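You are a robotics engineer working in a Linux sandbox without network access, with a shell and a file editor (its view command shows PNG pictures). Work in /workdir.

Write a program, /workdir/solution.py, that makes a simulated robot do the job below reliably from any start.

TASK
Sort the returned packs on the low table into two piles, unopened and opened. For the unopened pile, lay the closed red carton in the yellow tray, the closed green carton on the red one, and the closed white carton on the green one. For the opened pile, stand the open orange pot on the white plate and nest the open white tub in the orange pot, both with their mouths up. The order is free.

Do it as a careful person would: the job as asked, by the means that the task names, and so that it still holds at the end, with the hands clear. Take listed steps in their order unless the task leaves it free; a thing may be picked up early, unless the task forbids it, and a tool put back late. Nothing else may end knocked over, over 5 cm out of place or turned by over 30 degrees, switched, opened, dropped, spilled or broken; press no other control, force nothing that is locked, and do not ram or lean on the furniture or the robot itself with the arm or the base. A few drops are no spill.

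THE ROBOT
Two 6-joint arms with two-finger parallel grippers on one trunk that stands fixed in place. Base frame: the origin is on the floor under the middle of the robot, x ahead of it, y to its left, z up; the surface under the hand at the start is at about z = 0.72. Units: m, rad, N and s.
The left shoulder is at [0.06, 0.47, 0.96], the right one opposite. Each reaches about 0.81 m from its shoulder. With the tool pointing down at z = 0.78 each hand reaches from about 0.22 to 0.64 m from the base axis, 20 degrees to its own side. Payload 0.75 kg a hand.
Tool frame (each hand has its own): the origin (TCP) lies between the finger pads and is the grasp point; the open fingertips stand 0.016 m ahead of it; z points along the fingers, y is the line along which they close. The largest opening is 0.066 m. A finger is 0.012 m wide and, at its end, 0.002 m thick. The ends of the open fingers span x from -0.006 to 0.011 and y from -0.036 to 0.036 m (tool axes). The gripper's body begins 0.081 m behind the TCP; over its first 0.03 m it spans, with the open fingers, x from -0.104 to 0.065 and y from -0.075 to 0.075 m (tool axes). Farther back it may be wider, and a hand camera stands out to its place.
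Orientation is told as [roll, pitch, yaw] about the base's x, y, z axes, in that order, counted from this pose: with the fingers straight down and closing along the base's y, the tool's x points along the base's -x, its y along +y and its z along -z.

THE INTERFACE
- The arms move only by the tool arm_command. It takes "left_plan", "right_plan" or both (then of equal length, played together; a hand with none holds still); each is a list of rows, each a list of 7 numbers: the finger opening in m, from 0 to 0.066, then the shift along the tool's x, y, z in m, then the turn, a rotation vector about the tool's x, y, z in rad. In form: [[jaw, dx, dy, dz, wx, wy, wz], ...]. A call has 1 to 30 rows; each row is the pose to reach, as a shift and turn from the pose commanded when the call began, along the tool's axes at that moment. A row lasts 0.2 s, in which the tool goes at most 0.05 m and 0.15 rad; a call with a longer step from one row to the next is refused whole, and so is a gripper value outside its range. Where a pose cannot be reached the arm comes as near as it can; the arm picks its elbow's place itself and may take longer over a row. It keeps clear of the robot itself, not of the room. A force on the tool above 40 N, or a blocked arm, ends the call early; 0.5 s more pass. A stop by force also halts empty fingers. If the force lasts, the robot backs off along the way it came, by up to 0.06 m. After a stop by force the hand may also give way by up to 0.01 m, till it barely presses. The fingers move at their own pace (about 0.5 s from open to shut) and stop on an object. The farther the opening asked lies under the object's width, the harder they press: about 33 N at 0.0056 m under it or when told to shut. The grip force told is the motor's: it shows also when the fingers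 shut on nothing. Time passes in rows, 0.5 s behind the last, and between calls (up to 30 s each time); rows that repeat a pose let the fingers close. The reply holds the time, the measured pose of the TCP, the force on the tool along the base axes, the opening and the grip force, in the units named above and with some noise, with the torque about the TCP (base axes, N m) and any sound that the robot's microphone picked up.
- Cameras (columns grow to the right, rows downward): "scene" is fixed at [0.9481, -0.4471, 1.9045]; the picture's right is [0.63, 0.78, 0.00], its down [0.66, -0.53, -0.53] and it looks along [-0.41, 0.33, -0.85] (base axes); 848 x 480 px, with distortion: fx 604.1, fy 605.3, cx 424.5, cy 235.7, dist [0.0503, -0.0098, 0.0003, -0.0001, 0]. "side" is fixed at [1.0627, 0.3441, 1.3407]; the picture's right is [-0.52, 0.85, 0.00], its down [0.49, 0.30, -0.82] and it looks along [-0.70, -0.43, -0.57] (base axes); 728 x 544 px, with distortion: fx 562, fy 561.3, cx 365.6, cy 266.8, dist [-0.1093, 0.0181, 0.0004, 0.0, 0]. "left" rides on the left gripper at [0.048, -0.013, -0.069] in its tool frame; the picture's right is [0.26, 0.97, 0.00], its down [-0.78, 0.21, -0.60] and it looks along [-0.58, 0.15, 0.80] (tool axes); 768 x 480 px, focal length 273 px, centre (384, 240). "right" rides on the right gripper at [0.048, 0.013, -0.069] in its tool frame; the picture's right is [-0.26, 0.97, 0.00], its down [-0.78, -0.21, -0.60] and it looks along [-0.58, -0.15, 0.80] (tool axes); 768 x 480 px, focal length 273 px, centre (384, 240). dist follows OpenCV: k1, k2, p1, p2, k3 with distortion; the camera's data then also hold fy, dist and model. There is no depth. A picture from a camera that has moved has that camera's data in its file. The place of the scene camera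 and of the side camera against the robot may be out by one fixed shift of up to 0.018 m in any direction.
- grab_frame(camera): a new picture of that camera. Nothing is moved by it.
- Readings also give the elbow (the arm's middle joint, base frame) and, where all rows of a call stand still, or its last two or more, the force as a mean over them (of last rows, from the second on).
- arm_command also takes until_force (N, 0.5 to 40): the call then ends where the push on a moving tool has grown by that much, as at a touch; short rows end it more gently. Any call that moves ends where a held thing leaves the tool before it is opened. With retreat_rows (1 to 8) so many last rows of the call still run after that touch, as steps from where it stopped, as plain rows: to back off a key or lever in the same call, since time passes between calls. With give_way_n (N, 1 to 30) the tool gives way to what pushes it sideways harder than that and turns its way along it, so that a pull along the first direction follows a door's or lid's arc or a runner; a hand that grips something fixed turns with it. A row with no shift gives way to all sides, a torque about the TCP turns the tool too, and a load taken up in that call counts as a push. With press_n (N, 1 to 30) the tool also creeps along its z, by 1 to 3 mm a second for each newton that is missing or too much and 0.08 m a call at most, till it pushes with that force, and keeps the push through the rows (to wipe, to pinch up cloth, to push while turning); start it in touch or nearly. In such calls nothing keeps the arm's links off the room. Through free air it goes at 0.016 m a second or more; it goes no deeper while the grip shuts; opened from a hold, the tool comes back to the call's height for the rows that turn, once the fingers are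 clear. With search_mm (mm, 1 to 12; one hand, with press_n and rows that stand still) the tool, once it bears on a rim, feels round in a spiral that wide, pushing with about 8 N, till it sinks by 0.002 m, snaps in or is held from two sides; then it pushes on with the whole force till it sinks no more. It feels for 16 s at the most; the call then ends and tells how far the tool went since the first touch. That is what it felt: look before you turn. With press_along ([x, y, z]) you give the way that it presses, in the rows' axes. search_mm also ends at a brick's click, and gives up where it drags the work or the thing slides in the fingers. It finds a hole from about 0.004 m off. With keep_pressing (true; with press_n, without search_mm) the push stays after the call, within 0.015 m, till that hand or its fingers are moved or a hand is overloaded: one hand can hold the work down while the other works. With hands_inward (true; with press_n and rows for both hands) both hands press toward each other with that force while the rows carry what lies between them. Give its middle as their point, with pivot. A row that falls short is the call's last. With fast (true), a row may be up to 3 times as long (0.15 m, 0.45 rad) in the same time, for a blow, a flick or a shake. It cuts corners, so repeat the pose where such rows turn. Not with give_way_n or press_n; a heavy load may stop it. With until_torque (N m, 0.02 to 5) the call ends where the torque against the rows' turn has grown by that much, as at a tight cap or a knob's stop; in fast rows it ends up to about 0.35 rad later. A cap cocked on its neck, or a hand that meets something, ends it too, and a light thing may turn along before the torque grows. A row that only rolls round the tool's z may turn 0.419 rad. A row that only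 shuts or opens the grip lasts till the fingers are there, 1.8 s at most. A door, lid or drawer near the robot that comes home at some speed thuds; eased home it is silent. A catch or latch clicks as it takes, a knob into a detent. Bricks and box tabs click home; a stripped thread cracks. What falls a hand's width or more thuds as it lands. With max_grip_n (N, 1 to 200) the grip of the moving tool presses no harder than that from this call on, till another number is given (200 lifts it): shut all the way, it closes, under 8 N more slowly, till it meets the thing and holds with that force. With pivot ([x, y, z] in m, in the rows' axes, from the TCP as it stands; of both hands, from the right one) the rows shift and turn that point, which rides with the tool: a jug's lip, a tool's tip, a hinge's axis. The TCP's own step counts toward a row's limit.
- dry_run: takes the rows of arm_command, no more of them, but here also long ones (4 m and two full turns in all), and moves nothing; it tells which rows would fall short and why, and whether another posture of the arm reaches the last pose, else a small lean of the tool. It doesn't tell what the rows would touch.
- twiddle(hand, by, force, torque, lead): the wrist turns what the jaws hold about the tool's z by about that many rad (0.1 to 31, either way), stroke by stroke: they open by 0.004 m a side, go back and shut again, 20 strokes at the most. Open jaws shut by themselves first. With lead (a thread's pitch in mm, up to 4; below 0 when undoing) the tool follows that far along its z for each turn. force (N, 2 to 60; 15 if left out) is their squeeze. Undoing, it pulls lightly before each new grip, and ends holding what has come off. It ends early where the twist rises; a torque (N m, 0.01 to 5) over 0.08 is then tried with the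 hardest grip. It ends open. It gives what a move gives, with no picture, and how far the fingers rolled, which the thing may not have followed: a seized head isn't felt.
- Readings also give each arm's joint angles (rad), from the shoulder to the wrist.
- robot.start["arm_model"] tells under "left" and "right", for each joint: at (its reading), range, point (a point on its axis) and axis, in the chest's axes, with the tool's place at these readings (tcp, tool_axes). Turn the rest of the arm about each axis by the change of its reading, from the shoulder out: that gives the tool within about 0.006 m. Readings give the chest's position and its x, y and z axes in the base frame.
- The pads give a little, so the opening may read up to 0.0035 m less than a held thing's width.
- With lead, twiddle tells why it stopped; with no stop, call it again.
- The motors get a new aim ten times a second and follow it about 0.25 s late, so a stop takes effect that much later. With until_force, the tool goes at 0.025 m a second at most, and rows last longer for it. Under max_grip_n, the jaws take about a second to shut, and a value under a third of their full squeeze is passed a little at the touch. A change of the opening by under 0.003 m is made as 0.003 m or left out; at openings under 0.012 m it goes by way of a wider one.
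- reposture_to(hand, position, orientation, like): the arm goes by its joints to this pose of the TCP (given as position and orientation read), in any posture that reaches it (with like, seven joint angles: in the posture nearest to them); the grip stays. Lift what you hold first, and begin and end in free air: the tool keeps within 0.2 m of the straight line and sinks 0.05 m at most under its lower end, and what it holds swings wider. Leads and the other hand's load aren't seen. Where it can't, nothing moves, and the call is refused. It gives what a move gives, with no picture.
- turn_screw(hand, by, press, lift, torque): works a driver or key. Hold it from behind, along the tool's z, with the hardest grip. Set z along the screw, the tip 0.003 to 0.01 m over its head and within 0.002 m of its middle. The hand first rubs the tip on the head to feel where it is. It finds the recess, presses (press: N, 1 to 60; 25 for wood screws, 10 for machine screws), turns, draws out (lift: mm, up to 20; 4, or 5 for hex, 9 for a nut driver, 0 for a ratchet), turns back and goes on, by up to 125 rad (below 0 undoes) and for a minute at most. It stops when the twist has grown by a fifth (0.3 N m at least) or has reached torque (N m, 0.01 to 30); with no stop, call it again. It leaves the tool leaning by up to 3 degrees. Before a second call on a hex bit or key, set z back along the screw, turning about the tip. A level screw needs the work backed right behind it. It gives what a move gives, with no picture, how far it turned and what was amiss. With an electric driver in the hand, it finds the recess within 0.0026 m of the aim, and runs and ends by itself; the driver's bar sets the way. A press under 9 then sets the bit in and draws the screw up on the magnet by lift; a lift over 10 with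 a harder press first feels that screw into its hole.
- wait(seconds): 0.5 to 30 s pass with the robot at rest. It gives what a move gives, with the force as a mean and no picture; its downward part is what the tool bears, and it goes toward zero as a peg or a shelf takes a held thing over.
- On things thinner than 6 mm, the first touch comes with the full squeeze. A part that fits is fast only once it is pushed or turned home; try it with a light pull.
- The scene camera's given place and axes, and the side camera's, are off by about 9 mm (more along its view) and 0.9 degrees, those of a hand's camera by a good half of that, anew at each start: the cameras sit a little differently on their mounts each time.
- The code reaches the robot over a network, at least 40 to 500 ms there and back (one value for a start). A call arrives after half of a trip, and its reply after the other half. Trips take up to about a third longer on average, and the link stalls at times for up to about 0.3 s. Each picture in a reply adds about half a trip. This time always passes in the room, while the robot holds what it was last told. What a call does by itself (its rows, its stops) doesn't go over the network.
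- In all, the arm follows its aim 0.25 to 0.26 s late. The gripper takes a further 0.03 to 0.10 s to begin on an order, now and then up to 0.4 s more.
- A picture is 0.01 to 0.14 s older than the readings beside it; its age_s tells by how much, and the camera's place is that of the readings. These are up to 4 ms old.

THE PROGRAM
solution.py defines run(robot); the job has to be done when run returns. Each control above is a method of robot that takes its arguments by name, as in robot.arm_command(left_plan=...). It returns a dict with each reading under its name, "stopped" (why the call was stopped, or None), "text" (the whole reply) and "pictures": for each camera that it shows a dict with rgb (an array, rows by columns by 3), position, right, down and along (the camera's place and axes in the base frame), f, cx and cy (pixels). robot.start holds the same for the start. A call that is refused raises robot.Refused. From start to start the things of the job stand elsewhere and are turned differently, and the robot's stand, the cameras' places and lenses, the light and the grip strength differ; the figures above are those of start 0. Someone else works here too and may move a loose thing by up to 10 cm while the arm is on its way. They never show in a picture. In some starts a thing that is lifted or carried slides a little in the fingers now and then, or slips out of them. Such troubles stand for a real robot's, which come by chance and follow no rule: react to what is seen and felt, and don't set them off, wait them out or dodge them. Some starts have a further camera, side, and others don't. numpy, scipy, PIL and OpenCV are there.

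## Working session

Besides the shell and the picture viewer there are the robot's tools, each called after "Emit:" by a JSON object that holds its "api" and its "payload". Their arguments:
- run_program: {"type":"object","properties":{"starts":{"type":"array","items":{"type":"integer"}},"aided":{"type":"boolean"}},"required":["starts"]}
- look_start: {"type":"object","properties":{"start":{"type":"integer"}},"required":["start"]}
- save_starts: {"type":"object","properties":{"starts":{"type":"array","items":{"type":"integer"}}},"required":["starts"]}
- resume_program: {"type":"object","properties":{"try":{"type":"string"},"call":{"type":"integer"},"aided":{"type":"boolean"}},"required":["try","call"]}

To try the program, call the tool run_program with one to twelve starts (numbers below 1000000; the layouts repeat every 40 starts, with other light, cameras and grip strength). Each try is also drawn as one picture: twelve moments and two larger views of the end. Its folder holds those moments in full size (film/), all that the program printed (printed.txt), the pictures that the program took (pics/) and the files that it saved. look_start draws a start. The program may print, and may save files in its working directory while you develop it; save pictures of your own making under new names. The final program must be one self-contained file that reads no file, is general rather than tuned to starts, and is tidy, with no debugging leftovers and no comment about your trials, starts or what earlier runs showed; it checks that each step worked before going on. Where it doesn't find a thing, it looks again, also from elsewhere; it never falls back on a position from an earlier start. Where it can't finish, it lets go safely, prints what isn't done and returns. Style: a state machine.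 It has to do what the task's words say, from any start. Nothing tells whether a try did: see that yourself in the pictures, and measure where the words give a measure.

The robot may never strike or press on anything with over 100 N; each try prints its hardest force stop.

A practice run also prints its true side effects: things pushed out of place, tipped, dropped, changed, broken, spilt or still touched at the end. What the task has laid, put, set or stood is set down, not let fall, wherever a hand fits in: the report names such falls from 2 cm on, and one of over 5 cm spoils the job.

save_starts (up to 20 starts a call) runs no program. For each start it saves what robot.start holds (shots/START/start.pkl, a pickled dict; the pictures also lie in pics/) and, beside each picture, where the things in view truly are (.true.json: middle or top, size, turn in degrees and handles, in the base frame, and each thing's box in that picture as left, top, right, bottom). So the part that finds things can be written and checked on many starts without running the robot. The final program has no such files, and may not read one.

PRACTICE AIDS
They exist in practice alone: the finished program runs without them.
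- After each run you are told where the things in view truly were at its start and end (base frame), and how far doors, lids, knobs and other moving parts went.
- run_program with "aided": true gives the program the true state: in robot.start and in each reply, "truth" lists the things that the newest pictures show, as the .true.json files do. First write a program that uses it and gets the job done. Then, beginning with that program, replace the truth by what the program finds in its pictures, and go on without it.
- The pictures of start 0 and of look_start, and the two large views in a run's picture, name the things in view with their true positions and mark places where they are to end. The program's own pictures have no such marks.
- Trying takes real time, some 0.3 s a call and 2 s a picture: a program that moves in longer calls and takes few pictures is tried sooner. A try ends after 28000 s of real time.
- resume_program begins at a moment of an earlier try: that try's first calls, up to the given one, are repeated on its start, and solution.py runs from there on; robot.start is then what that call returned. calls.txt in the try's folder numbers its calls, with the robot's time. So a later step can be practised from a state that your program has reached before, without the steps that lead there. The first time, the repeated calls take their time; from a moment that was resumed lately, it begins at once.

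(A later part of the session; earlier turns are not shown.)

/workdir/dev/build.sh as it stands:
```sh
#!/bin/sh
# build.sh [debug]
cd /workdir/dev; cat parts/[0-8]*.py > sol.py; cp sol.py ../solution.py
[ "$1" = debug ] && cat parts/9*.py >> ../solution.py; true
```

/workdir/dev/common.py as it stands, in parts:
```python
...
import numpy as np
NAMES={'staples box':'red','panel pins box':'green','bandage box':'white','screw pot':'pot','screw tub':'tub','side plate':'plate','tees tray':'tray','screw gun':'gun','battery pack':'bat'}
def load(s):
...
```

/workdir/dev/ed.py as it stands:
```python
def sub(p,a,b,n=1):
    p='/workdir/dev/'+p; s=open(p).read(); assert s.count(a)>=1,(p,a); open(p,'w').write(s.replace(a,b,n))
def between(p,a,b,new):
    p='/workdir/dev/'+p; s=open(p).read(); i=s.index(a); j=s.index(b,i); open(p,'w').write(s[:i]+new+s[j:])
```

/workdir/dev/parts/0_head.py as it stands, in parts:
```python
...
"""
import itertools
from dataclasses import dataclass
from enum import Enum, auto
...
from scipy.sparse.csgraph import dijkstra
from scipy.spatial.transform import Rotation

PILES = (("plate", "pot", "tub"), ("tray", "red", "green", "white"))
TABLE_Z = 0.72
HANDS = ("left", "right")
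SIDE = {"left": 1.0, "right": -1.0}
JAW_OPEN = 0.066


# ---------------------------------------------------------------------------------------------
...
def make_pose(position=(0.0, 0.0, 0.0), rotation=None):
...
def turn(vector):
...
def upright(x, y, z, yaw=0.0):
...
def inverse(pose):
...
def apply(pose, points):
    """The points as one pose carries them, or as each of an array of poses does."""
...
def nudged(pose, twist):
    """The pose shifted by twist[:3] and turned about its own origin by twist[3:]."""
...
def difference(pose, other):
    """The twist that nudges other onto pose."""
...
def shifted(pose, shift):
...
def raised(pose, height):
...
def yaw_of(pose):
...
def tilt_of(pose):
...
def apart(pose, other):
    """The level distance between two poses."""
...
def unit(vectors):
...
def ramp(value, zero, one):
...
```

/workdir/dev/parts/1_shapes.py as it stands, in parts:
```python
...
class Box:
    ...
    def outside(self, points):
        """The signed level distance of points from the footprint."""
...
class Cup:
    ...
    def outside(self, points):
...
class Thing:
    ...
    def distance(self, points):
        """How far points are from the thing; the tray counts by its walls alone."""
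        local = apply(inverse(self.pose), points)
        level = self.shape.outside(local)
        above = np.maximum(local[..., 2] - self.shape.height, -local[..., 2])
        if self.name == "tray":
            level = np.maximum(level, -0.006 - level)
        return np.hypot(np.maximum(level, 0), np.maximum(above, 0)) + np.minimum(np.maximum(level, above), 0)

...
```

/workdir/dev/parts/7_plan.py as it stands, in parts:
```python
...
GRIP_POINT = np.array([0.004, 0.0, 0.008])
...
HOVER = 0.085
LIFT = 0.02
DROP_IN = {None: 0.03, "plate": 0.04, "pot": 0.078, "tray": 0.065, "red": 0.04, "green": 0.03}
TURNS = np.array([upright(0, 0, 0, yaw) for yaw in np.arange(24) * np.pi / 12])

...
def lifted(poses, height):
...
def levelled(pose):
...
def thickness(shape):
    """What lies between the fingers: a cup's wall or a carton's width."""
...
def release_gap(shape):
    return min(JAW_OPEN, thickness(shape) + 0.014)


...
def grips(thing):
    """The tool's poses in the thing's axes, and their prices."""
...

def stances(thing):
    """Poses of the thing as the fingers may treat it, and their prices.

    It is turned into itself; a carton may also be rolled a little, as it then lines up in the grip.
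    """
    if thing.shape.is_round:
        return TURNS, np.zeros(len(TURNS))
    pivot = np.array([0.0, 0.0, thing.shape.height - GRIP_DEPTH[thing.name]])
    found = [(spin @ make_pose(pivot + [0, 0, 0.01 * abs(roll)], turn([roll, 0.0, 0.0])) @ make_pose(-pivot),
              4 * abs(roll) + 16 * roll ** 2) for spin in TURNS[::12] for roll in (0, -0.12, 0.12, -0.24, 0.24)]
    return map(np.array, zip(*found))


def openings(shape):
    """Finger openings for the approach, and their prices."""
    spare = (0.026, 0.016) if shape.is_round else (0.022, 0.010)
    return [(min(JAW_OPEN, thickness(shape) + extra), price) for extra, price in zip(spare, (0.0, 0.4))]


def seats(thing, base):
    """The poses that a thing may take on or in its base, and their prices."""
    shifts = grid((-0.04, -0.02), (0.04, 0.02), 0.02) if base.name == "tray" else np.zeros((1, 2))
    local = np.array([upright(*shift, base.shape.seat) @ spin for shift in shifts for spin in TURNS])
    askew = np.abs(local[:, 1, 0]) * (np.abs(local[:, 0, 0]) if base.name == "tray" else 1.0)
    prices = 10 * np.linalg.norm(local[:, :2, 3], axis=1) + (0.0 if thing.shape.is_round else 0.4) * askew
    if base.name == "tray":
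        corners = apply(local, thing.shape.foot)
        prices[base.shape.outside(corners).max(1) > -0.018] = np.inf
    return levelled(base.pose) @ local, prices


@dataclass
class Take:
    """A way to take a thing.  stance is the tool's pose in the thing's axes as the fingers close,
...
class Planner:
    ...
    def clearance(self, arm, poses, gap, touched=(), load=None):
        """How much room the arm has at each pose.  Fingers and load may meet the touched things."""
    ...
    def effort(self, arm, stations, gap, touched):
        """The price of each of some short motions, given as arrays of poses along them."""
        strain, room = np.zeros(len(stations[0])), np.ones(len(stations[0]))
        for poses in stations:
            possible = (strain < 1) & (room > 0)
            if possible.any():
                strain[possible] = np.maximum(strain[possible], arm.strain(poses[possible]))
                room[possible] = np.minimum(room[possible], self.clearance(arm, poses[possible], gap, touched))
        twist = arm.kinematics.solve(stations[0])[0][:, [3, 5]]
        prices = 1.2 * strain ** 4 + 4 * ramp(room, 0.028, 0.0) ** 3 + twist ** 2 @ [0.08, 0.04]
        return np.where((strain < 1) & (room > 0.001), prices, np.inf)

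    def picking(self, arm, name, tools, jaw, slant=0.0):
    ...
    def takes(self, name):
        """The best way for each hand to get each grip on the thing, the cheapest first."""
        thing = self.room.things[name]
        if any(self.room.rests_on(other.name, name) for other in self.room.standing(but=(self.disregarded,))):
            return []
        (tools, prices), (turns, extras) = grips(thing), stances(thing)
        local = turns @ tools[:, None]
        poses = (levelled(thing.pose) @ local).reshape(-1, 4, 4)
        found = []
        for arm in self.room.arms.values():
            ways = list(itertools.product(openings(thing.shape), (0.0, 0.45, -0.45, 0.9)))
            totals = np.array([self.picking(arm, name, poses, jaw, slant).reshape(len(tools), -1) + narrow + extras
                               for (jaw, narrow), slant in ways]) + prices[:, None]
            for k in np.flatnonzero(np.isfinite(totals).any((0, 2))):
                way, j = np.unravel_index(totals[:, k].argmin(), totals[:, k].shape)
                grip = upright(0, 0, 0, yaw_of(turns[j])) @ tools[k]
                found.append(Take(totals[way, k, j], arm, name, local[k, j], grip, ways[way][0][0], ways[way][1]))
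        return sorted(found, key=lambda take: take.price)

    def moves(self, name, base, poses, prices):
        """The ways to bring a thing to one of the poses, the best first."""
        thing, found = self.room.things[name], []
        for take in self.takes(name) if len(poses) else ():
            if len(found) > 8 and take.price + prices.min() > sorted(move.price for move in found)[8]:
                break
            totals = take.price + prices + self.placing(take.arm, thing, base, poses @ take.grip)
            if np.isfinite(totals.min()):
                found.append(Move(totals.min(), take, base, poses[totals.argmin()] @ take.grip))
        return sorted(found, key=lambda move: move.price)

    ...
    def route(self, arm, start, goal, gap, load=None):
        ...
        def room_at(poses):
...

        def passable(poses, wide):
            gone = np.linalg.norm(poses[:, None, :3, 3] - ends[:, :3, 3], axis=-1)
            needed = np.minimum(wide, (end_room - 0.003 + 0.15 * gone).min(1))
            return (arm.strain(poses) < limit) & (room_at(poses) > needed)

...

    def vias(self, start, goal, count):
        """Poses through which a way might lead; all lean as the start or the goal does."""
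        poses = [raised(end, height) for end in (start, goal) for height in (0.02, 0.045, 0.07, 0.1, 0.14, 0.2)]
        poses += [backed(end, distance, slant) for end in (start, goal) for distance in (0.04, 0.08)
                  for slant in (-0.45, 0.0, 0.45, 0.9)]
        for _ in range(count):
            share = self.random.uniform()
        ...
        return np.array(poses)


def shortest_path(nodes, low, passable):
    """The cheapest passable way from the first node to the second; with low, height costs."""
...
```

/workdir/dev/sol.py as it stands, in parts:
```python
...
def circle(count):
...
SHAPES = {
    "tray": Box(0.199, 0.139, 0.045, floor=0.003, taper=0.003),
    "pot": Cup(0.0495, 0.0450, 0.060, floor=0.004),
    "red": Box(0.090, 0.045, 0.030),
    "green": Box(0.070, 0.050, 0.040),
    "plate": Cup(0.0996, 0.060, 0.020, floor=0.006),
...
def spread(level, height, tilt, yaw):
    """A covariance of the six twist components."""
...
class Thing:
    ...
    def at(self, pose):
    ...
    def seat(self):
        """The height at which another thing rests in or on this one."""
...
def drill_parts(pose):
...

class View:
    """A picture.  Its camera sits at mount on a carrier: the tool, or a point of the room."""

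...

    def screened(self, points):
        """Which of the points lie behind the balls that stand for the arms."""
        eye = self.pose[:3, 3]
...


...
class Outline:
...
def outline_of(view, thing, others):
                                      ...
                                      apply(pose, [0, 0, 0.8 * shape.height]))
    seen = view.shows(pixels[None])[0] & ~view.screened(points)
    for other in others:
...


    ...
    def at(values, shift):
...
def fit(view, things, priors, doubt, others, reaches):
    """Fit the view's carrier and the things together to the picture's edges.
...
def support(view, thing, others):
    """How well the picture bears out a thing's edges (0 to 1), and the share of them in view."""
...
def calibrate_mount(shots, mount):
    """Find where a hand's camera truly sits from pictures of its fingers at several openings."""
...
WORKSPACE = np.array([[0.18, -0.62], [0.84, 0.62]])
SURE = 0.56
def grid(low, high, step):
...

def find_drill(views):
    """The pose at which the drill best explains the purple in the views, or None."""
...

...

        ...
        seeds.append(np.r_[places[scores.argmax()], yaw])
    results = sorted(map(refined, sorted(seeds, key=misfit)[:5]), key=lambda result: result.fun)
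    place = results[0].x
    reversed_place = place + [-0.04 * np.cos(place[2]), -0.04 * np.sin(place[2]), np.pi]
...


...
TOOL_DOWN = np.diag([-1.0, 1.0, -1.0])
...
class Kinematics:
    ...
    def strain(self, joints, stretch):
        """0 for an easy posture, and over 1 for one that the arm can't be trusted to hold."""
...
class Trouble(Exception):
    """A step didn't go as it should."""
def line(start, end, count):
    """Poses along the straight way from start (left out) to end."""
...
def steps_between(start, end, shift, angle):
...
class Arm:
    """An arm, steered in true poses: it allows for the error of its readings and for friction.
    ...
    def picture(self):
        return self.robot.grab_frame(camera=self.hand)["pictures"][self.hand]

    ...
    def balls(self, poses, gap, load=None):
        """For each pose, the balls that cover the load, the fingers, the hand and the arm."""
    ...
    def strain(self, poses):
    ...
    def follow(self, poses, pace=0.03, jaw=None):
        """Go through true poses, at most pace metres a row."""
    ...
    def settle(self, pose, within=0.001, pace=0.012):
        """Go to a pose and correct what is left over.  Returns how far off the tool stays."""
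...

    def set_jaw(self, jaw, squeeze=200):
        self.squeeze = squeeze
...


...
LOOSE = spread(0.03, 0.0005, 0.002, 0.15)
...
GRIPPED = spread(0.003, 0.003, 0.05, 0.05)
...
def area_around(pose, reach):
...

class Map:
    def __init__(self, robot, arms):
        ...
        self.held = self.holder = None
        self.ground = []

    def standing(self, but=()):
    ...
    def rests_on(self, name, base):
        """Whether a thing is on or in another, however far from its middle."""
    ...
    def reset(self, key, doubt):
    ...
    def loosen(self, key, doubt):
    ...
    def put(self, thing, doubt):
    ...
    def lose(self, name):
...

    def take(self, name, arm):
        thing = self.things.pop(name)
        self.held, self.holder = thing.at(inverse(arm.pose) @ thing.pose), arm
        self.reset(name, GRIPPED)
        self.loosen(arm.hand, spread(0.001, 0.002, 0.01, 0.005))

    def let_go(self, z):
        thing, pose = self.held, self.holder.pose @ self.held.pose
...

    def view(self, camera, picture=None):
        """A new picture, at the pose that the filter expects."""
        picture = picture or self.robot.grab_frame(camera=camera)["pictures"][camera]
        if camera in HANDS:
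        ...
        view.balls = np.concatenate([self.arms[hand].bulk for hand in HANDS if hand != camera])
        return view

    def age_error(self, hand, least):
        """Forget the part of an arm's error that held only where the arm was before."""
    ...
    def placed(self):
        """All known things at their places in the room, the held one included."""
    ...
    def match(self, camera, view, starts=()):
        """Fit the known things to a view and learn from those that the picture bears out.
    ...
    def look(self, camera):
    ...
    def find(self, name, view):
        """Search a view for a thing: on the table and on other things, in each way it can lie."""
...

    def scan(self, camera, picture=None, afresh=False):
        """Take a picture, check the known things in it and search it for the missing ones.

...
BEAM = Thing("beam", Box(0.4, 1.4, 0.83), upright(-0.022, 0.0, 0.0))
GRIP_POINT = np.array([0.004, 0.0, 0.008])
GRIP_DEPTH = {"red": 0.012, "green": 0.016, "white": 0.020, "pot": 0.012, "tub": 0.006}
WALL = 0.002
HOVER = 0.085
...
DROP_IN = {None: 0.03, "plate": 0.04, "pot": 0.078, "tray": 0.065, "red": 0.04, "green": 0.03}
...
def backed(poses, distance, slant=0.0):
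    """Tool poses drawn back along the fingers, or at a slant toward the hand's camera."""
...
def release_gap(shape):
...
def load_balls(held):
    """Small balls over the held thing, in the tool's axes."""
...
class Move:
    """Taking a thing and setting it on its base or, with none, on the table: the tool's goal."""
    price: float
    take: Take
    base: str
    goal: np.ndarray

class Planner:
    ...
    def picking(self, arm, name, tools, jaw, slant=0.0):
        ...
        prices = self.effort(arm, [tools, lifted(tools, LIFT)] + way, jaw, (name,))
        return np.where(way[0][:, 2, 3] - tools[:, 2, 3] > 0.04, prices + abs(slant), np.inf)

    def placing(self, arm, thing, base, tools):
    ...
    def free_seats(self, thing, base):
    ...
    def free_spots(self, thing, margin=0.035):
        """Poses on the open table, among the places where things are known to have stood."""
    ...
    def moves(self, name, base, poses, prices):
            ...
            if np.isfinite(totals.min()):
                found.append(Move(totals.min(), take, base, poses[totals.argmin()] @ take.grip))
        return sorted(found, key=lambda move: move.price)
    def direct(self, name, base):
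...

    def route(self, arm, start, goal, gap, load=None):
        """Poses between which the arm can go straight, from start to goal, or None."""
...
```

```bash
cd /workdir/dev && python - <<'E'
from ed import *
p='parts/7_plan.py'
between(p,'def seats(thing','@dataclass','''def seats(thing, base):
    """The poses that a thing may take on or in its base, and their prices."""
    local = lifted(TURNS, base.shape.seat)
    prices = (0.0 if thing.shape.is_round else 0.4) * np.abs(local[:, 1, 0])
    if base.name == "tray":
        places = qmc.Halton(3, scramble=False).random(1000) * [0.11, 0.06, 2 * np.pi] - [0.055, 0.03, 0]
        local = np.r_[local, [upright(x, y, base.shape.seat, yaw) for x, y, yaw in places]]
        local = local[base.shape.outside(apply(local, thing.shape.foot)).max(1) < -0.014]
        prices = 10 * np.linalg.norm(local[:, :2, 3], axis=1) + 0.4 * np.abs(local[:, 0, 0] * local[:, 1, 0])
    return levelled(base.pose) @ local, prices


''')
sub('parts/0_head.py','import Rotation\n','import Rotation\nfrom scipy.stats import qmc\n')
between(p,'def stances(thing','def openings','''def stances(thing):
    """Poses of the thing as the fingers may treat it: turned into itself, and then a little askew.

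    A carton that is taken askew lines up as the fingers close.  Gives both turns, and prices.
    """
    if thing.shape.is_round:
        return TURNS, np.tile(np.eye(3), (len(TURNS), 1, 1)), np.zeros(len(TURNS))
    skews = [(roll, 0.0) for roll in (0, -0.12, 0.12, -0.24, 0.24)]
    skews += itertools.product((-0.2, 0.0, 0.2), (-0.3, 0.3))
    return map(np.array, zip(*[(spin, turn([roll, 0.0, yaw]), 4 * abs(roll) + 16 * roll ** 2 + 8 * abs(yaw))
                               for spin in TURNS[::12] for roll, yaw in skews]))


''')
between(p,'        (tools, prices), (turns, extras)','    def moves','''        (tools, prices), (turns, skews, extras) = grips(thing), stances(thing)
        local, holds = turns @ tools[:, None], turns @ tools[:, None]
        local[..., :3, :3] = skews @ holds[..., :3, :3]
        local[..., :3, 3] += (holds[..., :3, :3] - local[..., :3, :3]) @ GRIP_POINT
        local[..., 2, 3] += 0.01 * np.abs(skews[:, 2, 1])
        poses = (levelled(thing.pose) @ local).reshape(-1, 4, 4)
        needed = thickness(thing.shape) + 0.009 + 0.03 * np.abs(skews[:, 1, 0])
        ways, found = list(itertools.product(openings(thing.shape), (0.0, 0.45, -0.45, 0.9))), []
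        for arm in self.room.arms.values():
            totals = np.array([self.picking(arm, name, poses, jaw, slant).reshape(len(tools), -1)
                               + np.where(jaw > needed, narrow + extras, np.inf) for (jaw, narrow), slant in ways])
            for k in np.flatnonzero(np.isfinite(totals).any((0, 2))):
                way, j = np.unravel_index(totals[:, k].argmin(), totals[:, k].shape)
                (jaw, _), slant = ways[way]
                found.append(Take(totals[way, k, j] + prices[k], arm, name, local[k, j], holds[k, j], jaw, slant))
        return sorted(found, key=lambda take: take.price)

''')
between(p,'        def passable(poses, wide)','    def vias','''        def passable(poses):
            gone = np.linalg.norm(poses[:, None, :3, 3] - ends[:, :3, 3], axis=-1)
            needed = np.minimum(wide, (end_room - 0.003 + widening * gone).min(1))
            return (arm.strain(poses) < limit) & (room_at(poses) > needed)

        for wide, widening, count in ((0.025, 0.15, 150), (0.013, 0.05, 400), (0.004, 0.0, 400)):
            vias = self.vias(start, goal, count)
            nodes = np.r_[ends, vias[passable(vias)][:30 + count // 4]]
            path = shortest_path(nodes, load is not None, lambda a, b: passable(
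                line(a, b, steps_between(a, b, 0.012, 0.08))).all())
            if path:
                return path
        return None

''')
between(p,'        for poses in stations:\n','        twist =','''        for poses in stations:
            strain[strain < 1] = np.maximum(strain[strain < 1], arm.strain(poses[strain < 1]))
        for poses in stations:
            possible = (strain < 1) & (room > 0)
            if possible.any():
                room[possible] = np.minimum(room[possible], self.clearance(arm, poses[possible], gap, touched))
''')
sub('parts/1_shapes.py','-0.006 - level','-0.004 - level')
E
sed -i 's/for sp,ex in zip(\*stances(th))/for sp,_,ex in zip(*stances(th))/' t9.py
./build.sh; export OMP_NUM_THREADS=1 OPENBLAS_NUM_THREADS=1; (timeout 550 python t8.py "[4,5,9,15,29]" > /tmp/t8a.txt 2>&1 &  timeout 550 python t8.py "[17,30,32,3,19,28,0]" > /tmp/t8b.txt 2>&1; wait); cat /tmp/t8a.txt /tmp/t8b.txt | sed 's/pot:[^ ]* //' | cut -c1-200
```

```text
4  tub:r35/0.9 red:l35o15/5.6(17s) gre:l35o12/2.0 whi:l35s/2.4
5  tub:r20/0.4 red:FAIL(0)
9  tub:r25/0.6 red:l30r7/3.6! gre:l35o12/1.3 whi:l35/1.1
15  tub:r35/0.9 red:FAIL(0)
29  tub:r30/0.8 red>T:l25r7o15/7.6(11s) red:l35o15/4.0 gre>T:l0r7/4.0 gre:l40/1.3 whi>T:l5/2.7 whi:l40/1.3
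17  tub:l20/0.4 red:r20r11s/6.5(10s) gre:l25/0.6 whi:l40/1.2
30  tub:r30/0.7 red:l35r7o15/7.8(18s) gre:l30o12/2.0 whi>T:l10/2.7 whi:l40/1.2
32  tub:r30/0.8 red:l30r7o15s/5.7(12s) gre:l35/1.1 whi>T:l10/2.4 whi:l35/1.1
3  tub:r35/0.9 red:l30o15/5.2(13s) gre:l30o12/2.0 whi:l35r7/2.2
19  tub:r35/1.0 red:l30o15/5.4(15s) gre:l35s/3.2 whi:l40/1.3
28  tub:r25/0.6 whi>T:l20/6.1(10s) red:l40o15/4.9(10s) gre:l35o12/3.2 whi:l30o14/2.0
0  tub:r35/1.1 red>T:l15r7s/7.4(10s) red:l30o15/3.8 gre:l40/1.1 whi:l40/1.3
```

```bash
cd /workdir/dev && python - <<'E'
from ed import *
p='parts/7_plan.py'
between(p,'        places = qmc','    return levelled(base','''        places = (qmc.Halton(4, scramble=False).random(1500) - 0.5) * [0.11, 0.06, 2 * np.pi, 1]
        local = np.r_[local, [upright(x, y, base.shape.seat + SHORT_OF_FLOOR * (k > 0), yaw) for x, y, yaw, k in places]]
        local = local[base.shape.outside(apply(local, thing.shape.foot)).max(1) < -0.014]
        prices = (10 * np.linalg.norm(local[:, :2, 3], axis=1) + 0.4 * np.abs(local[:, 0, 0] * local[:, 1, 0])
                  + 2.0 * (local[:, 2, 3] > base.shape.seat))
''')
sub(p,'LIFT = 0.02\n','LIFT = 0.02\nSHORT_OF_FLOOR = 0.012\n')
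sub(p,'thickness(shape) + 0.014','thickness(shape) + (0.014 if shape.is_round else 0.011)')
E
./build.sh; export OMP_NUM_THREADS=1 OPENBLAS_NUM_THREADS=1; (timeout 550 python t8.py "[4,5,3]" > /tmp/t8a.txt 2>&1 &  timeout 550 python t8.py "[15,30,19]" > /tmp/t8b.txt 2>&1; wait); cat /tmp/t8a.txt /tmp/t8b.txt | sed 's/pot:[^ ]* //' | cut -c1-200;  timeout 500 python t9.py "[4,5,15,30,3,19,28]"
```

```text
4  tub:r35/0.9 red:l35o15/5.3(16s) gre:l30o12/1.8 whi:l35s/2.3
5  tub:r20/0.4 red>T:l20o15/9.2(16s) red:r35o15/5.8(14s) gre:r45/1.7 whi:r45r7/3.1
3  tub:r35/0.9 red:l35o15/5.1(18s) gre:l30o12/2.2 whi:l35r7/2.1
15  tub:r35/0.9 red>T:l0/9.0(12s) red:r45o15/7.3(16s) gre:r45/2.2 whi:l40r7/2.7
30  tub:r30/0.7 red>T:l5/7.3(16s) red:l35o15/5.5(19s) gre:l30o12/1.9 whi>T:l10/2.7 whi:l40/1.2
19  tub:r35/1.0 red:l30o15/5.3(16s) gre:l30s/3.0 whi:l40/1.3
4 128 [('l', 0.712, (0.011, (0.011, 'drill4', 0, 32), 40, -15, 0.69)), ('r', 0.838, None)]
5 92 [('l', 0.705, (0.005, (0.005, 'drill4', 0, 31), 30, -31, 0.74)), ('r', 0.732, (0.01, (0.01, 'tray', 0, 4), 35, -15, 0.91))]
15 137 [('l', 0.714, (0.004, (0.004, 'tray', 0, 11), 30, -31, 0.81)), ('r', 0.756, (0.003, (0.003, 'tray', 0, 4), 45, -31, 0.93))]
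30 180 [('l', 0.705, (0.007, (0.007, 'drill4', 0, 31), 35, -15, 0.65)), ('r', 0.814, None)]
3 134 [('l', 0.711, (0.009, (0.009, 'tray', 0, 4), 30, -31, 0.76)), ('r', 0.845, None)]
19 93 [('l', 0.716, (0.012, (0.012, 'tray', 0, 4), 35, -15, 0.75)), ('r', 0.88, None)]
28 71 [('l', 0.703, (0.01, (0.01, 'drill4', 0, 32), 30, -15, 0.84)), ('r', 0.776, (-0.002, (-0.002, 'tray', 0, 11), 45, -31, 0.91))]
```

```bash
cd /workdir/dev && python - <<'E'
from ed import *
p='parts/7_plan.py'
sub(p,'''    """Taking a thing and setting it on its base or, with none, on the table: the tool's goal."""
    price: float
    take: Take
    base: str
    goal: np.ndarray''','''    """Taking a thing and giving it the pose seat, on its base or, with none, on the table."""
    price: float
    take: Take
    base: str
    seat: np.ndarray''')
sub(p,'Move(totals.min(), take, base, poses[totals.argmin()] @ take.grip)','Move(totals.min(), take, base, poses[totals.argmin()])')
sub(p,'''        return np.where(way[0][:, 2, 3] - tools[:, 2, 3] > 0.04, prices + abs(slant), np.inf)''','''        rise = 0.058 if SHAPES[name].is_round else 0.04
        return np.where(way[0][:, 2, 3] - tools[:, 2, 3] > rise, prices + abs(slant), np.inf)''')
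sub(p,'''    def route(self''','''    def options(self, name, base):
        """The moves that bring a thing onto its base or nearer to that end, the best first."""
        found = self.direct(name, base)
        for fallback, good_enough in ((self.relays, 3.5), (self.clearings, 4.5)):
            if not found or found[0].price > good_enough:
                found = sorted(found + fallback(name, base), key=lambda move: move.price)
        return found

    def routable(self, move):
        take = move.take
        thing = self.room.things[take.name]
        tool = levelled(thing.pose) @ take.stance
        if not self.route(take.arm, take.arm.pose, backed(tool, HOVER, take.slant), take.jaw):
            return False
        self.disregarded = take.name
        way = self.route(take.arm, lifted(tool, LIFT), lifted(move.seat @ take.grip, DROP_IN[move.base]),
                         thickness(thing.shape), load_balls(thing.at(inverse(take.grip))))
        self.disregarded = None
        return way is not None

    def seat_for_held(self, base):
        """The best pose for the held thing on its base or, with none, on the table; or None."""
        arm, held = self.room.holder, self.room.held
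        if base:
            poses, prices = self.free_seats(held, base)
        else:
            poses = self.free_spots(held, 0.02)
            prices = 4 * np.linalg.norm(poses[:, :2, 3] - arm.pose[:2, 3], axis=1)
        if not len(poses):
            return None
        totals = prices + self.placing(arm, held, base, poses @ inverse(held.pose))
        return poses[totals.argmin()] if np.isfinite(totals.min()) else None

    def lookout(self, view, above, base):
        """A pose near above from which the hand's camera sees the base past the held thing."""
        arm, held, thing = self.room.holder, self.room.held, self.room.things[base]
        poses = np.array([shifted(above, way * reach + [0, 0, rise]) for way in circle(12)
                          for reach in (0.04, 0.07, 0.1, 0.13) for rise in (0.01, 0.04)])
        poses = poses[(arm.strain(poses) < 1) & (self.clearance(arm, poses, arm.gap, load=load_balls(held)) > 0.015)]
        best, view = (0.0, above), copy.copy(view)
        for pose in poses:
            view.carrier = pose
            share = outline_of(view, thing, self.room.standing() + [held.at(pose @ held.pose)]).share
            best = max(best, (share - 2.5 * np.linalg.norm(pose[:3, 3] - above[:3, 3]), pose), key=lambda pair: pair[0])
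        return best[1]

    def resting_pose(self, arm):
        """A pose high by the shoulder that looks over the table and hides little of it."""
        places = grid(*WORKSPACE * [1, 0.6], 0.06)
        places, side = np.c_[places, np.full(len(places), TABLE_Z)], SIDE[arm.hand]
        choices = []
        for bearing, price in ((-0.3, 0.0), (-0.8, 0.05), (0.25, 0.05)):
            place = arm.kinematics.shoulder + [0.29 * np.cos(bearing), 0.29 * side * np.sin(bearing), 0.16]
            heading = np.arctan2(-place[1], 0.52 - place[0])
            pose = make_pose(place, turn([0.0, 0.0, heading]) @ turn([0.0, -0.35, 0.0]) @ TOOL_DOWN)
            centres, radii = arm.balls(pose[None], JAW_OPEN)
            hidden = [behind(np.c_[centres[0], radii], places, camera[:3, 3]).mean()
                      for camera in self.room.cameras.values()]
            choices.append((price + np.mean(hidden), pose))
        return min(choices, key=lambda choice: choice[0])[1]

    def route(self''')
sub('parts/0_head.py','import itertools\n','import copy\nimport itertools\n')
p='parts/2_view.py'
between(p,'\n    def screened','\n\n@dataclass','')
sub(p,'class View:','''def behind(balls, points, eye):
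    """Which of the points the balls hide from the eye."""
    rays, centres = points - eye, balls[:, :3] - eye
    along = np.clip(unit(rays) @ centres.T, 0, np.linalg.norm(rays, axis=1, keepdims=True))
    misses = np.linalg.norm(unit(rays)[:, None] * along[..., None] - centres, axis=-1)
    return (misses < balls[:, 3]).any(1)


class View:''')
sub(p,'~view.screened(points)','~behind(view.balls, points, eye)')
p='parts/3_search.py'
sub(p,'def find_drill(views):','def find_drill(views, before=None):')
sub(p,'''    results = sorted(map(refined, sorted(seeds, key=misfit)[:5]), key=lambda result: result.fun)
''','''    seeds = sorted(seeds, key=misfit)
    seeds = seeds[:5] if before is None else seeds[:2] + [np.r_[before[:2, 3], yaw_of(before)]]
    results = sorted(map(refined, seeds), key=lambda result: result.fun)
''')
p='parts/5_arm.py'
sub(p,'''    def set_jaw(self''','''    def feel_to(self, pose, step=0.005):
        """Go straight to a pose in short steps.  Returns how far before it the tool was held up."""
        start, lag = self.pose, 0.0
        way = unit(pose[:3, 3] - start[:3, 3])
        for target in line(start, pose, steps_between(start, pose, step, 0.05)):
            self.follow([target], step)
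            lag = max(0.0, 0.6 * lag + (target[:3, 3] - self.pose[:3, 3]) @ way)
            if lag > 0.010:
                return (pose[:3, 3] - self.pose[:3, 3]) @ way
        return 0.0

    def set_jaw(self''')
p='parts/6_map.py'
sub(p,'''        self.ground = []
''','''        self.ground, self.views, self.drill_pose = [], {}, None
''')
sub(p,'''        return view

    def age_error''','''        self.views[camera] = view
        return view

    def age_error''')
between(p,'    def take(self','    def let_go','''    def take(self, name, arm, doubt):
        thing = self.things.pop(name)
        self.held, self.holder = thing.at(inverse(arm.pose) @ thing.pose), arm
        self.reset(name, doubt)
        self.loosen(arm.hand, spread(0.001, 0.002, 0.01, 0.005))

''')
sub(p,'def take(self, name, arm, doubt):','def take(self, name, arm):')
sub(p,'self.reset(name, doubt)\n        self.loosen(arm','self.reset(name, GRIPPED)\n        self.loosen(arm')
s=open('parts/6_map.py').read()
i=s.index('    def scan(self')
s=s[:i]+'''    def scan(self, camera, afresh=False):
        """Take a picture, check the known things in it and search it for the missing ones.

        With afresh, the known things are searched for as well, for a camera not yet tied in.
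        """
        view, starts = self.view(camera), []
        for thing in self.standing() if afresh else ():
            found = search(view, thing.name, thing.shape, starts, thing.pose[2, 3],
                           area_around(thing.pose, 0.09), lean=0.06)
            if found:
                twist = (yaw_of(found[1].pose) - yaw_of(thing.pose) + np.pi / 2) % np.pi - np.pi / 2
                yaw = yaw_of(thing.pose) + (0 if thing.shape.is_round else twist)
                starts.append(thing.at(upright(*found[1].pose[:3, 3], yaw)))
        seen = self.match(camera, view, starts)
        return self.match(camera, view) if self.seek(view) else seen

    def missing(self):
        return [name for name in SHAPES if name not in [thing.name for thing in self.placed()]]

    def seek(self, view):
        """Search a view for the missing things.  Returns whether it showed any."""
        missing = self.missing()
        for name in missing:
            found = self.find(name, view)
            if found:
                self.put(found[1], LOOSE)
        return self.missing() != missing

    def review(self, cameras):
        """Check all things with several cameras, and search for those that aren't where they were."""
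        reports = [self.look(camera) for camera in cameras]
        for name in list(self.things):
            if verdict([report[name] for report in reports if name in report]) is False:
                self.lose(name)
        for camera in cameras:
            if self.missing() and self.seek(self.views[camera]):
                for each in cameras:
                    self.match(each, self.views[each])

    def find_drill(self, views):
        pose = find_drill(views, self.drill_pose)
        if pose is not None:
            self.drill_pose, self.drill = pose, drill_parts(pose)

    def refit_held(self):
        """Find how the held thing sits in the fingers, even if it has slid.  Returns its support."""
        arm, held, hand = self.holder, self.held, self.holder.hand
        view = self.view(hand)
        borne = self.match(hand, view).get(held.name, (0.0, 0.0))[0]
        if borne > SURE:
            return borne
        doubt, best = block_diag(spread(1e-5, 1e-5, 1e-5, 1e-5), spread(0.006, 0.006, 0.15, 0.15)), (borne, None)
        for x, z, swing in itertools.product((-0.012, 0.0, 0.012), (0.0, 0.008), (-0.3, 0.0, 0.3)):
            slip = make_pose(GRIP_POINT + [x, 0.0, z], turn([0.0, swing, 0.0])) @ make_pose(-GRIP_POINT)
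            pose = view.carrier @ slip @ held.pose
            (thing,), _ = fit(view, [held.at(pose)], [view.carrier, pose], doubt, [], (32, 22, 14, 8, 5, 3, 2))
            borne, share = support(view, thing, [])
            best = max(best, (borne * ramp(share, 0.1, 0.25), thing), key=lambda pair: pair[0])
        if best[0] > SURE:
            self.held.pose = inverse(view.carrier) @ best[1].pose
            self.reset(held.name, GRIPPED)
            self.match(hand, view)
        return best[0]


'''
s=s.replace('''        arm, held, hand = self.holder, self.held, self.holder.hand
''','''        held, hand = self.held, self.holder.hand
''').replace('''    def view(self, camera, picture=None):''','''    def view(self, camera):''').replace('picture = picture or self.robot','picture = self.robot')
s=s.replace('''class Map:''','''def verdict(reports):
    """Whether pairs of support and visible share bear a thing out; None if they don't tell."""
    if any(share > 0.2 and borne > SURE for borne, share in reports):
        return True
    return False if any(share > 0.3 and borne < 0.4 for borne, share in reports) else None


class Map:''')
open('parts/6_map.py','w').write(s)
sub('parts/7_plan.py','GRIP_POINT = np.array([0.004, 0.0, 0.008])\n','')
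sub('parts/0_head.py','JAW_OPEN = 0.066\n','JAW_OPEN = 0.066\nGRIP_POINT = np.array([0.004, 0.0, 0.008])\n')
E
cat > parts/8_job.py <<'E'
# ---------------------------------------------------------------------------------------------
# The job
# ---------------------------------------------------------------------------------------------

SQUEEZE = {"red": 15, "green": 15, "white": 15, "pot": 25, "tub": 30}
MOST_TROUBLES = 14
MOST_MOVES = 24


class State(Enum):
    SURVEY = auto()
    REVIEW = auto()
    SEARCH = auto()
    CHOOSE = auto()
    APPROACH = auto()
    GRASP = auto()
    LIFT = auto()
    CARRY = auto()
    ALIGN = auto()
    SET_DOWN = auto()
    RELEASE = auto()
    RECOVER = auto()
    FINISH = auto()
    DONE = auto()


class Job:
    """The state machine.  Each state is the method of its name, and returns the next state."""

    def __init__(self, robot):
        self.robot = robot
        self.arms = {hand: Arm(robot, hand) for hand in HANDS}
        self.room = Map(robot, self.arms)
        self.planner = Planner(self.room)
        self.move = self.arm = self.offset = self.way_out = None
        self.troubles = self.moves = self.searches = 0

    def run(self):
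        state = State.SURVEY
        while state is not State.DONE:
            try:
                state = getattr(self, state.name.lower())()
            except (Trouble, self.robot.Refused) as trouble:
                print(f"{state.name}: {trouble}")
                self.troubles += 1
                state = State.RECOVER if self.troubles < MOST_TROUBLES else State.FINISH

    # --- Looking -----------------------------------------------------------------------------

    def survey(self):
        """Raise the hands, find where their cameras sit, and find the things and the drill."""
        for arm in self.arms.values():
            wide = arm.picture()
            arm.follow([raised(arm.pose, max(0.02, 1.12 - arm.pose[2, 3]))], jaw=0.03)
            arm.set_jaw(0.03)
            arm.mount = calibrate_mount([(wide, JAW_OPEN), (arm.picture(), arm.gap)], arm.mount)
            arm.set_jaw(JAW_OPEN)
        first, *other_fixed = self.room.cameras
        for camera in (first, *HANDS, *other_fixed):
            self.room.scan(camera, afresh=camera != first)
        self.room.find_drill(list(self.room.views.values()))
        return State.REVIEW

    def review(self):
        """With both arms out of the way, check the whole table."""
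        for arm in self.arms.values():
            self.rest(arm)
        self.room.review((*self.room.cameras, *HANDS))
        self.room.find_drill(list(self.room.views.values()))
        return State.SEARCH if self.room.missing() and self.searches < 4 else State.CHOOSE

    def search(self):
        """Look for what is missing from several places over the table."""
        self.searches += 1
        lost = [self.room.lost[name].pose[:2, 3] for name in self.room.missing() if name in self.room.lost]
        for x, y in [place - [0.1, 0.0] for place in lost] + [(0.42, 0.0), (0.32, 0.2), (0.32, -0.2), (0.5, 0.25), (0.5, -0.25)]:
            arm = self.arms["left" if y > 0 else "right"]
            poses = np.array([make_pose((np.clip(x, 0.27, 0.55), y, z), TOOL_DOWN) for z in (0.92, 0.98, 1.04, 1.1)])
            poses = poses[(arm.strain(poses) < 1) & (self.planner.clearance(arm, poses, JAW_OPEN) > 0.04)]
            if len(poses) and self.room.missing():
                self.rest(self.other(arm))
                self.travel(arm, poses[0])
                self.room.scan(arm.hand)
        return State.REVIEW

    def confirm(self, name):
        """Look at a thing, with the working hand's camera and, if need be, with the others."""
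        reports = []
        for camera in (self.arm.hand, *self.room.cameras, self.other(self.arm).hand):
            reports.append(self.room.look(camera).get(name, (0.0, 0.0)))
            if verdict(reports):
                return
        if verdict(reports) is False:
            self.room.lose(name)
            raise Trouble(f"the {LABELS[name]} isn't where it was")

    # --- Deciding ----------------------------------------------------------------------------

    def is_done(self, name, base):
        if not self.room.rests_on(name, base):
            return False
        thing, under = self.room.things[name], self.room.things[base]
        if base == "tray":
            return under.shape.outside(apply(inverse(under.pose) @ thing.pose, thing.shape.foot)).max() < 0
        return apart(thing.pose, under.pose) < (0.022 if base == "plate" else 0.014)

    def left_to_do(self):
        """For each pile, the pairs of thing and base from the first that isn't in place."""
        return [list(itertools.dropwhile(lambda pair: self.is_done(*pair), zip(pile[1:], pile))) for pile in PILES]

    def choose(self):
        """Pick the next move: the pile of the opened packs first, unless the other is much easier."""
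        options = []
        for steps in self.left_to_do():
            if steps and set(steps[0]) <= set(self.room.things) and not (options and options[0].price < 3):
                options = sorted(options + self.planner.options(*steps[0]), key=lambda move: move.price)
        self.move = next(filter(self.planner.routable, options[:10]), None)
        self.moves += 1
        if self.move is None or self.moves > MOST_MOVES:
            return State.FINISH
        self.arm = self.move.take.arm
        return State.APPROACH

    # --- Taking a thing ----------------------------------------------------------------------

    def grasp_pose(self, back=0.0):
        take = self.move.take
        return backed(levelled(self.room.things[take.name].pose) @ take.stance, back, take.slant)

    def aim_at_grasp(self, back, within):
        """Look and correct until the tool stands where it should, back metres before the grasp."""
        take = self.move.take
        for _ in range(4):
            self.confirm(take.name)
            off = difference(self.grasp_pose(back), self.arm.pose)
            if np.linalg.norm(off[:3]) < within and np.linalg.norm(off[3:]) < 12 * within:
                return
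            if np.linalg.norm(off[:3]) > 0.025 or np.linalg.norm(off[3:]) > 0.3:
                break
            self.arm.settle(self.grasp_pose(back), within / 2)
        raise Trouble(f"the hand didn't line up with the {LABELS[take.name]}")

    def approach(self):
        take = self.move.take
        self.arm.set_jaw(take.jaw)
        self.travel(self.arm, self.grasp_pose(HOVER), look=True)
        self.way_out = self.arm.pose
        self.aim_at_grasp(HOVER, 0.005)
        self.arm.settle(self.grasp_pose(0.04), 0.002)
        self.aim_at_grasp(0.04, 0.003)
        return State.GRASP

    def grasp(self):
        take, arm = self.move.take, self.arm
        if arm.feel_to(self.grasp_pose()) > 0.004:
            raise Trouble(f"the fingers met something before the {LABELS[take.name]}")
        self.aim_at_grasp(0.0, 0.003)
        arm.set_jaw(0.0, SQUEEZE[take.name])
        self.room.take(take.name, arm)
        held = self.room.held
        held.pose = inverse(take.grip) @ take.stance @ held.pose if np.allclose(take.grip, take.stance) else inverse(take.grip)
        if not self.fingers_hold():
            raise Trouble(f"the fingers missed the {LABELS[take.name]}")
        return State.LIFT

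    def fingers_hold(self):
        shape = self.room.held.shape
        return 0.0015 < self.arm.gap < 0.012 if shape.is_round else -0.006 < self.arm.gap - shape.width < 0.009

    def check_hold(self):
        """Make sure that the thing is in the fingers, and measure how it sits there."""
        if not self.fingers_hold():
            raise Trouble(f"the {LABELS[self.room.held.name]} has slipped out")
        self.room.refit_held()

    def lift(self):
        self.way_out = None
        self.arm.settle(lifted(self.arm.pose, LIFT), 0.003)
        self.check_hold()
        return State.CARRY

    # --- Setting it down ---------------------------------------------------------------------

    def place_pose(self, height=0.0):
        """The tool's pose that puts the held thing so high over its seat."""
        base = levelled(self.room.things[self.move.base].pose) if self.move.base else np.eye(4)
        return lifted(base @ self.offset @ inverse(self.room.held.pose), height)

    def carry(self):
        move, room = self.move, self.room
        if move.base:
            move.seat = self.planner.seat_for_held(move.base) if move.base in room.things else None
        if move.seat is None:
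            move.base, move.seat = None, self.planner.seat_for_held(None)
            if move.seat is None:
                return State.FINISH
        self.offset = inverse(levelled(room.things[move.base].pose)) @ move.seat if move.base else move.seat
        if move.base:
            above = self.place_pose(DROP_IN[move.base])
            self.travel(self.arm, self.planner.lookout(room.views[self.arm.hand], above, move.base))
            self.confirm(move.base)
            self.check_hold()
        self.travel(self.arm, self.place_pose(DROP_IN[move.base]))
        return State.ALIGN

    def align(self):
        """Bring the held thing right over its seat, as the hand's camera and the others see it."""
        base = self.move.base
        for _ in range(4):
            self.arm.settle(self.place_pose(DROP_IN[base]), 0.0012)
            self.check_hold()
            if base:
                self.confirm(base)
            off = difference(self.place_pose(DROP_IN[base]), self.arm.pose)
            if np.linalg.norm(off[:3]) < 0.003 and np.linalg.norm(off[3:]) < 0.04:
                self.way_out = self.arm.pose
                return State.SET_DOWN
        raise Trouble(f"the {LABELS[self.room.held.name]} didn't line up with its place")

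    def set_down(self):
        name = self.room.held.name
        short = self.arm.feel_to(self.place_pose(-0.003), 0.004)
        if not self.fingers_hold():
            raise Trouble(f"the {LABELS[name]} has slipped out")
        if short > 0.012:
            raise Trouble(f"the {LABELS[name]} met something {short:.3f} m over its place")
        return State.RELEASE

    def release(self):
        arm, room, base = self.arm, self.room, self.move.base
        name = room.held.name
        arm.set_jaw(release_gap(room.held.shape), arm.squeeze)
        room.let_go(room.things[base].seat if base else TABLE_Z)
        self.way_out = backed(arm.pose, HOVER)
        arm.settle(backed(arm.pose, 0.01), 0.004)
        arm.follow([self.way_out], 0.012)
        self.way_out = None
        arm.set_jaw(JAW_OPEN)
        self.confirm(name)
        return State.REVIEW

    # --- When things go wrong, and the end ---------------------------------------------------

    def recover(self):
        """Get clear of what was touched; go on with a thing that is still held, or look afresh."""
        arm, room = self.arm, self.room
        if room.held and not self.fingers_hold():
            name, jaw = room.held.name, self.move.take.jaw
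            room.let_go(TABLE_Z)
            room.lose(name)
            arm.set_jaw(jaw)
            if self.way_out is None:
                self.way_out = backed(arm.pose, 0.03)
        way_out, self.way_out = self.way_out, None
        if way_out is not None:
            arm.follow([way_out], 0.012)
        if not room.held:
            return State.REVIEW
        room.review((*room.cameras, *HANDS))
        return State.CARRY

    def finish(self):
        """Put down what is held, clear the hands, and tell what isn't done."""
        steps = [self.put_down] * bool(self.room.held) + [lambda arm=arm: self.rest(arm) for arm in self.arms.values()]
        for step in steps:
            try:
                step()
            except (Trouble, self.robot.Refused) as trouble:
                print(f"FINISH: {trouble}")
        undone = [f"{LABELS[name]} on the {LABELS[base]}" for steps in self.left_to_do() for name, base in steps]
        print("Not done: " + "; ".join(undone) if undone else "Both piles stand.")
        return State.DONE

    def put_down(self):
        """Lower the held thing where it is until it bears on something, and let go."""
        arm, held = self.arm, self.room.held
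        arm.feel_to(lifted(arm.pose, TABLE_Z - 0.003 - apply(arm.pose @ held.pose, held.shape.hull)[:, 2].min()))
        arm.set_jaw(release_gap(held.shape))
        self.room.let_go(TABLE_Z)
        arm.follow([backed(arm.pose, HOVER)], 0.012)

    # --- Getting about -----------------------------------------------------------------------

    def other(self, arm):
        return next(each for each in self.arms.values() if each is not arm)

    def rest(self, arm):
        pose = self.planner.resting_pose(arm)
        if np.linalg.norm(difference(pose, arm.pose)[:3]) > 0.05:
            self.travel(arm, pose)
        if arm.jaw < JAW_OPEN:
            arm.set_jaw(JAW_OPEN)

    def travel(self, arm, goal, look=False):
        """Take a free way to a pose; with look, stop before the last stretch to see where the hand is."""
        load = load_balls(self.room.held) if self.room.holder is arm else None
        way = self.planner.route(arm, arm.pose, goal, arm.gap, load)
        if way is None:
            raise Trouble(f"the {arm.hand} arm has no free way")
        for pose in way:
            left = np.linalg.norm(pose[:3, 3] - arm.pose[:3, 3])
            if look and pose is way[-1]:
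                if left > 0.1:
                    arm.follow([nudged(pose, difference(arm.pose, pose) * 0.08 / left)])
                self.room.look(arm.hand)
            arm.follow([pose], 0.03 if load is None else 0.02)


def run(robot):
    Job(robot).run()
E
cat > parts/9_debug.py <<'E'


# ======================= debug hooks =======================
import os, time, pickle, traceback
np.set_printoptions(precision=1, suppress=True, linewidth=200)
_N = {'staples box': 'red', 'panel pins box': 'green', 'bandage box': 'white', 'screw pot': 'pot', 'screw tub': 'tub', 'side plate': 'plate', 'tees tray': 'tray', 'screw gun': 'gun'}
_D = dict(n=0, calls=0, truth={}, clock=0, t0=time.time(), moves=[], raw=[])
def _log(*a):
    with open('log.txt', 'a') as f: print(f"[{_D['calls']:3d} {_D['clock']:.0f}s]", *a, file=f)
def _md(d): return np.r_[d[:3] * 1e3, np.degrees(d[3:])]
class _Robot:
    def __init__(s, r): s.r, s.start, s.Refused = r, r.start, r.Refused
    def __getattr__(s, k):
        def call(**kw):
            rep = getattr(s.r, k)(**kw); _D['calls'] += 1; _D['clock'] = rep.get('clock', _D['clock']); _D['last'] = rep
            if k == 'grab_frame':
                _D['truth'] = {_N[t['name']]: t for t in rep.get('truth', []) if t['name'] in _N}
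            if rep.get('stopped') or 'heard' in rep.get('text', '') or 'sound' in rep.get('text', ''): _log('REPLY', rep['text'][:300].replace('\n', ' | '))
            return rep
        return call
def _wrap(cls, name, after):
    old = getattr(cls, name)
    def new(self, *a, **k):
        r = old(self, *a, **k); after(self, r, *a, **k); return r
    setattr(cls, name, new)
def _after_match(m, seen, camera, view, starts=()):
    _D['n'] += 1; things = m.placed(); out = []
    for t in things:
        if t.name not in seen: continue
        s = f"{t.name[:3]}{'*' if m.held and m.held.name == t.name else ''} {seen[t.name][0]:.2f}/{seen[t.name][1]:.1f}"
        tr = _D['truth'].get(t.name)
        if tr and 'centre' in tr: s += str(((apply(t.pose, [0, 0, t.shape.height / 2]) - tr['centre']) * 1e3).round().astype(int)).replace(' ', ',').replace(',,', ',').replace('[,', '[')
        out.append(s)
    _log(f"  #{_D['n']} {camera}:", ' '.join(out))
    im = (255 * (view.rgb[:, :, ::-1] / 255) ** 0.8).astype(np.uint8).copy()
    for t in things:
        o = outline_of(view, t, things + m.drill)
        for u, kd in zip(o.pixels, o.kinds): cv2.circle(im, tuple((u * 16).astype(int)), 20, [(255, 0, 255), (255, 255, 0), (255, 0, 0)][kd], -1, cv2.LINE_AA, 4)
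    cv2.putText(im, f"#{_D['n']} {_D.get('state')} {camera}", (5, 20), 0, 0.7, (0, 255, 255), 2)
    os.makedirs('dbg', exist_ok=True); cv2.imwrite(f"dbg_{_D['n']:03d}.jpg", im, [1, 80])
_wrap(Map, 'match', _after_match)
def _after_send(arm, r, aims, jaw):
    _D['moves'].append((_D['calls'], _D.get('state'), arm.hand, len(aims), arm.aim.copy(), arm.reading.copy(), arm.pose, arm.gap, _D['last'].get(arm.hand + '_ft_force'), _D['last'].get(arm.hand + '_finger_force')))
_wrap(Arm, 'send', _after_send)
_wrap(Arm, 'settle', lambda arm, r, *a, **k: _log(f'  settle off {r * 1e3:.1f}'))
_wrap(Arm, 'feel_to', lambda arm, r, pose, *a, **k: _log(f'  feel short {r * 1e3:.1f} left', _md(difference(pose, arm.pose))))
_wrap(Arm, 'set_jaw', lambda arm, r, jaw, *a: _log(f'  jaw {jaw:.3f} gap {arm.gap:.4f}'))
_wrap(Map, 'refit_held', lambda m, r: _log(f'  held {r:.2f} gap {m.holder.gap:.4f} vs plan', _md(difference(inverse(m.held.pose), _D['job'].move.take.grip)), 'tilt %.1f' % np.degrees(tilt_of(m.holder.pose @ m.held.pose))))
_wrap(Map, 'find_drill', lambda m, r, v: _log('  drill', None if m.drill_pose is None else (m.drill_pose[:2, 3] * 1e3, round(np.degrees(yaw_of(m.drill_pose))))))
_wrap(Map, 'lose', lambda m, r, n: _log('  LOSE', n))
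_wrap(Map, 'find', lambda m, r, n, v: _log('  find', n, r and (round(float(r[0]), 2), r[1].pose[:3, 3] * 1e3, r[1].shape.height)))
def _state(name):
    old = getattr(Job, name)
    def new(self):
        _D['state'] = name; _D['job'] = self
        _log(name.upper(), f"(real {time.time() - _D['t0']:.0f})", *([] if not self.arm else ['err', _md(difference(self.arm.pose, self.arm.reading))]))
        try: r = old(self)
        except Exception as e:
            _log('TROUBLE', repr(e)); raise
        if name == 'choose' and self.move:
            k = self.move.take
            _log(f"  MOVE {k.name}->{self.move.base} {k.arm.hand} lean {np.degrees(np.arccos(-k.grip[2, 2])):.0f} skew {np.degrees(np.linalg.norm(difference(k.stance, k.grip)[3:])):.0f} at", apply(k.grip, GRIP_POINT) * 1e3, f"jaw {k.jaw:.3f} slant {k.slant} price {k.price:.1f}/{self.move.price:.1f}")
        return r
    setattr(Job, name, new)
for _s in State:
    if _s is not State.DONE: _state(_s.name.lower())
def run(robot):
    try: Job(_Robot(robot)).run()
    except Exception:
        _log(traceback.format_exc()); print(traceback.format_exc()[-600:])
    pickle.dump(_D['moves'], open('moves.pkl', 'wb'))
E
python - <<'E'
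from ed import *
sub('parts/0_head.py','TABLE_Z = 0.72\n','''LABELS = {"plate": "white plate", "pot": "orange pot", "tub": "white tub", "tray": "yellow tray",
          "red": "red carton", "green": "green carton", "white": "white carton"}
TABLE_Z = 0.72
''')
sub('parts/9_debug.py',"os.makedirs('dbg', exist_ok=True); ","")
sub('parts/8_job.py','''        held = self.room.held
        held.pose = inverse(take.grip) @ take.stance @ held.pose if np.allclose(take.grip, take.stance) else inverse(take.grip)
''','''        self.room.held.pose = inverse(take.grip) @ take.stance @ self.room.held.pose
''')
E
./build.sh debug; python -m pyflakes sol.py 2>&1 | head; python -c "import sol"; python - <<'E'
import json,glob
print(json.load(open(glob.glob('/workdir/shots/0/pics/*scene.true.json')[0]))['things'][:3])
E
sed -n 1,12p ../runs/003_start0/calls.txt | cut -c1-200
```

```text
python3.13: No module named pyflakes
[{'name': 'staples box', 'centre': [0.325, 0.162, 0.735], 'size': [0.09, 0.045, 0.03], 'yaw': -148.0, 'tilt': 0, 'foot_top_z': [0.72, 0.75], 'box': [442, 178, 484, 208]}, {'name': 'tees tray', 'top': [0.674, 0.131, 0.723], 'size': [0.128, 0.188], 'yaw': -172.0}, {'name': 'panel pins box', 'centre': [0.443, -0.054, 0.74], 'size': [0.07, 0.05, 0.04], 'yaw': 154.0, 'tilt': 0, 'foot_top_z': [0.72, 0.76], 'box': [409, 255, 438, 294]}]
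1 1.8 s arm_command
2 1.9 s grab_frame
3 3.1 s arm_command
4 3.1 s grab_frame
5 4.2 s arm_command
6 4.2 s grab_frame
7 4.3 s dry_run
8 4.4 s dry_run
9 5.7 s arm_command
10 5.8 s grab_frame
11 7.2 s arm_command
12 7.2 s grab_frame
```

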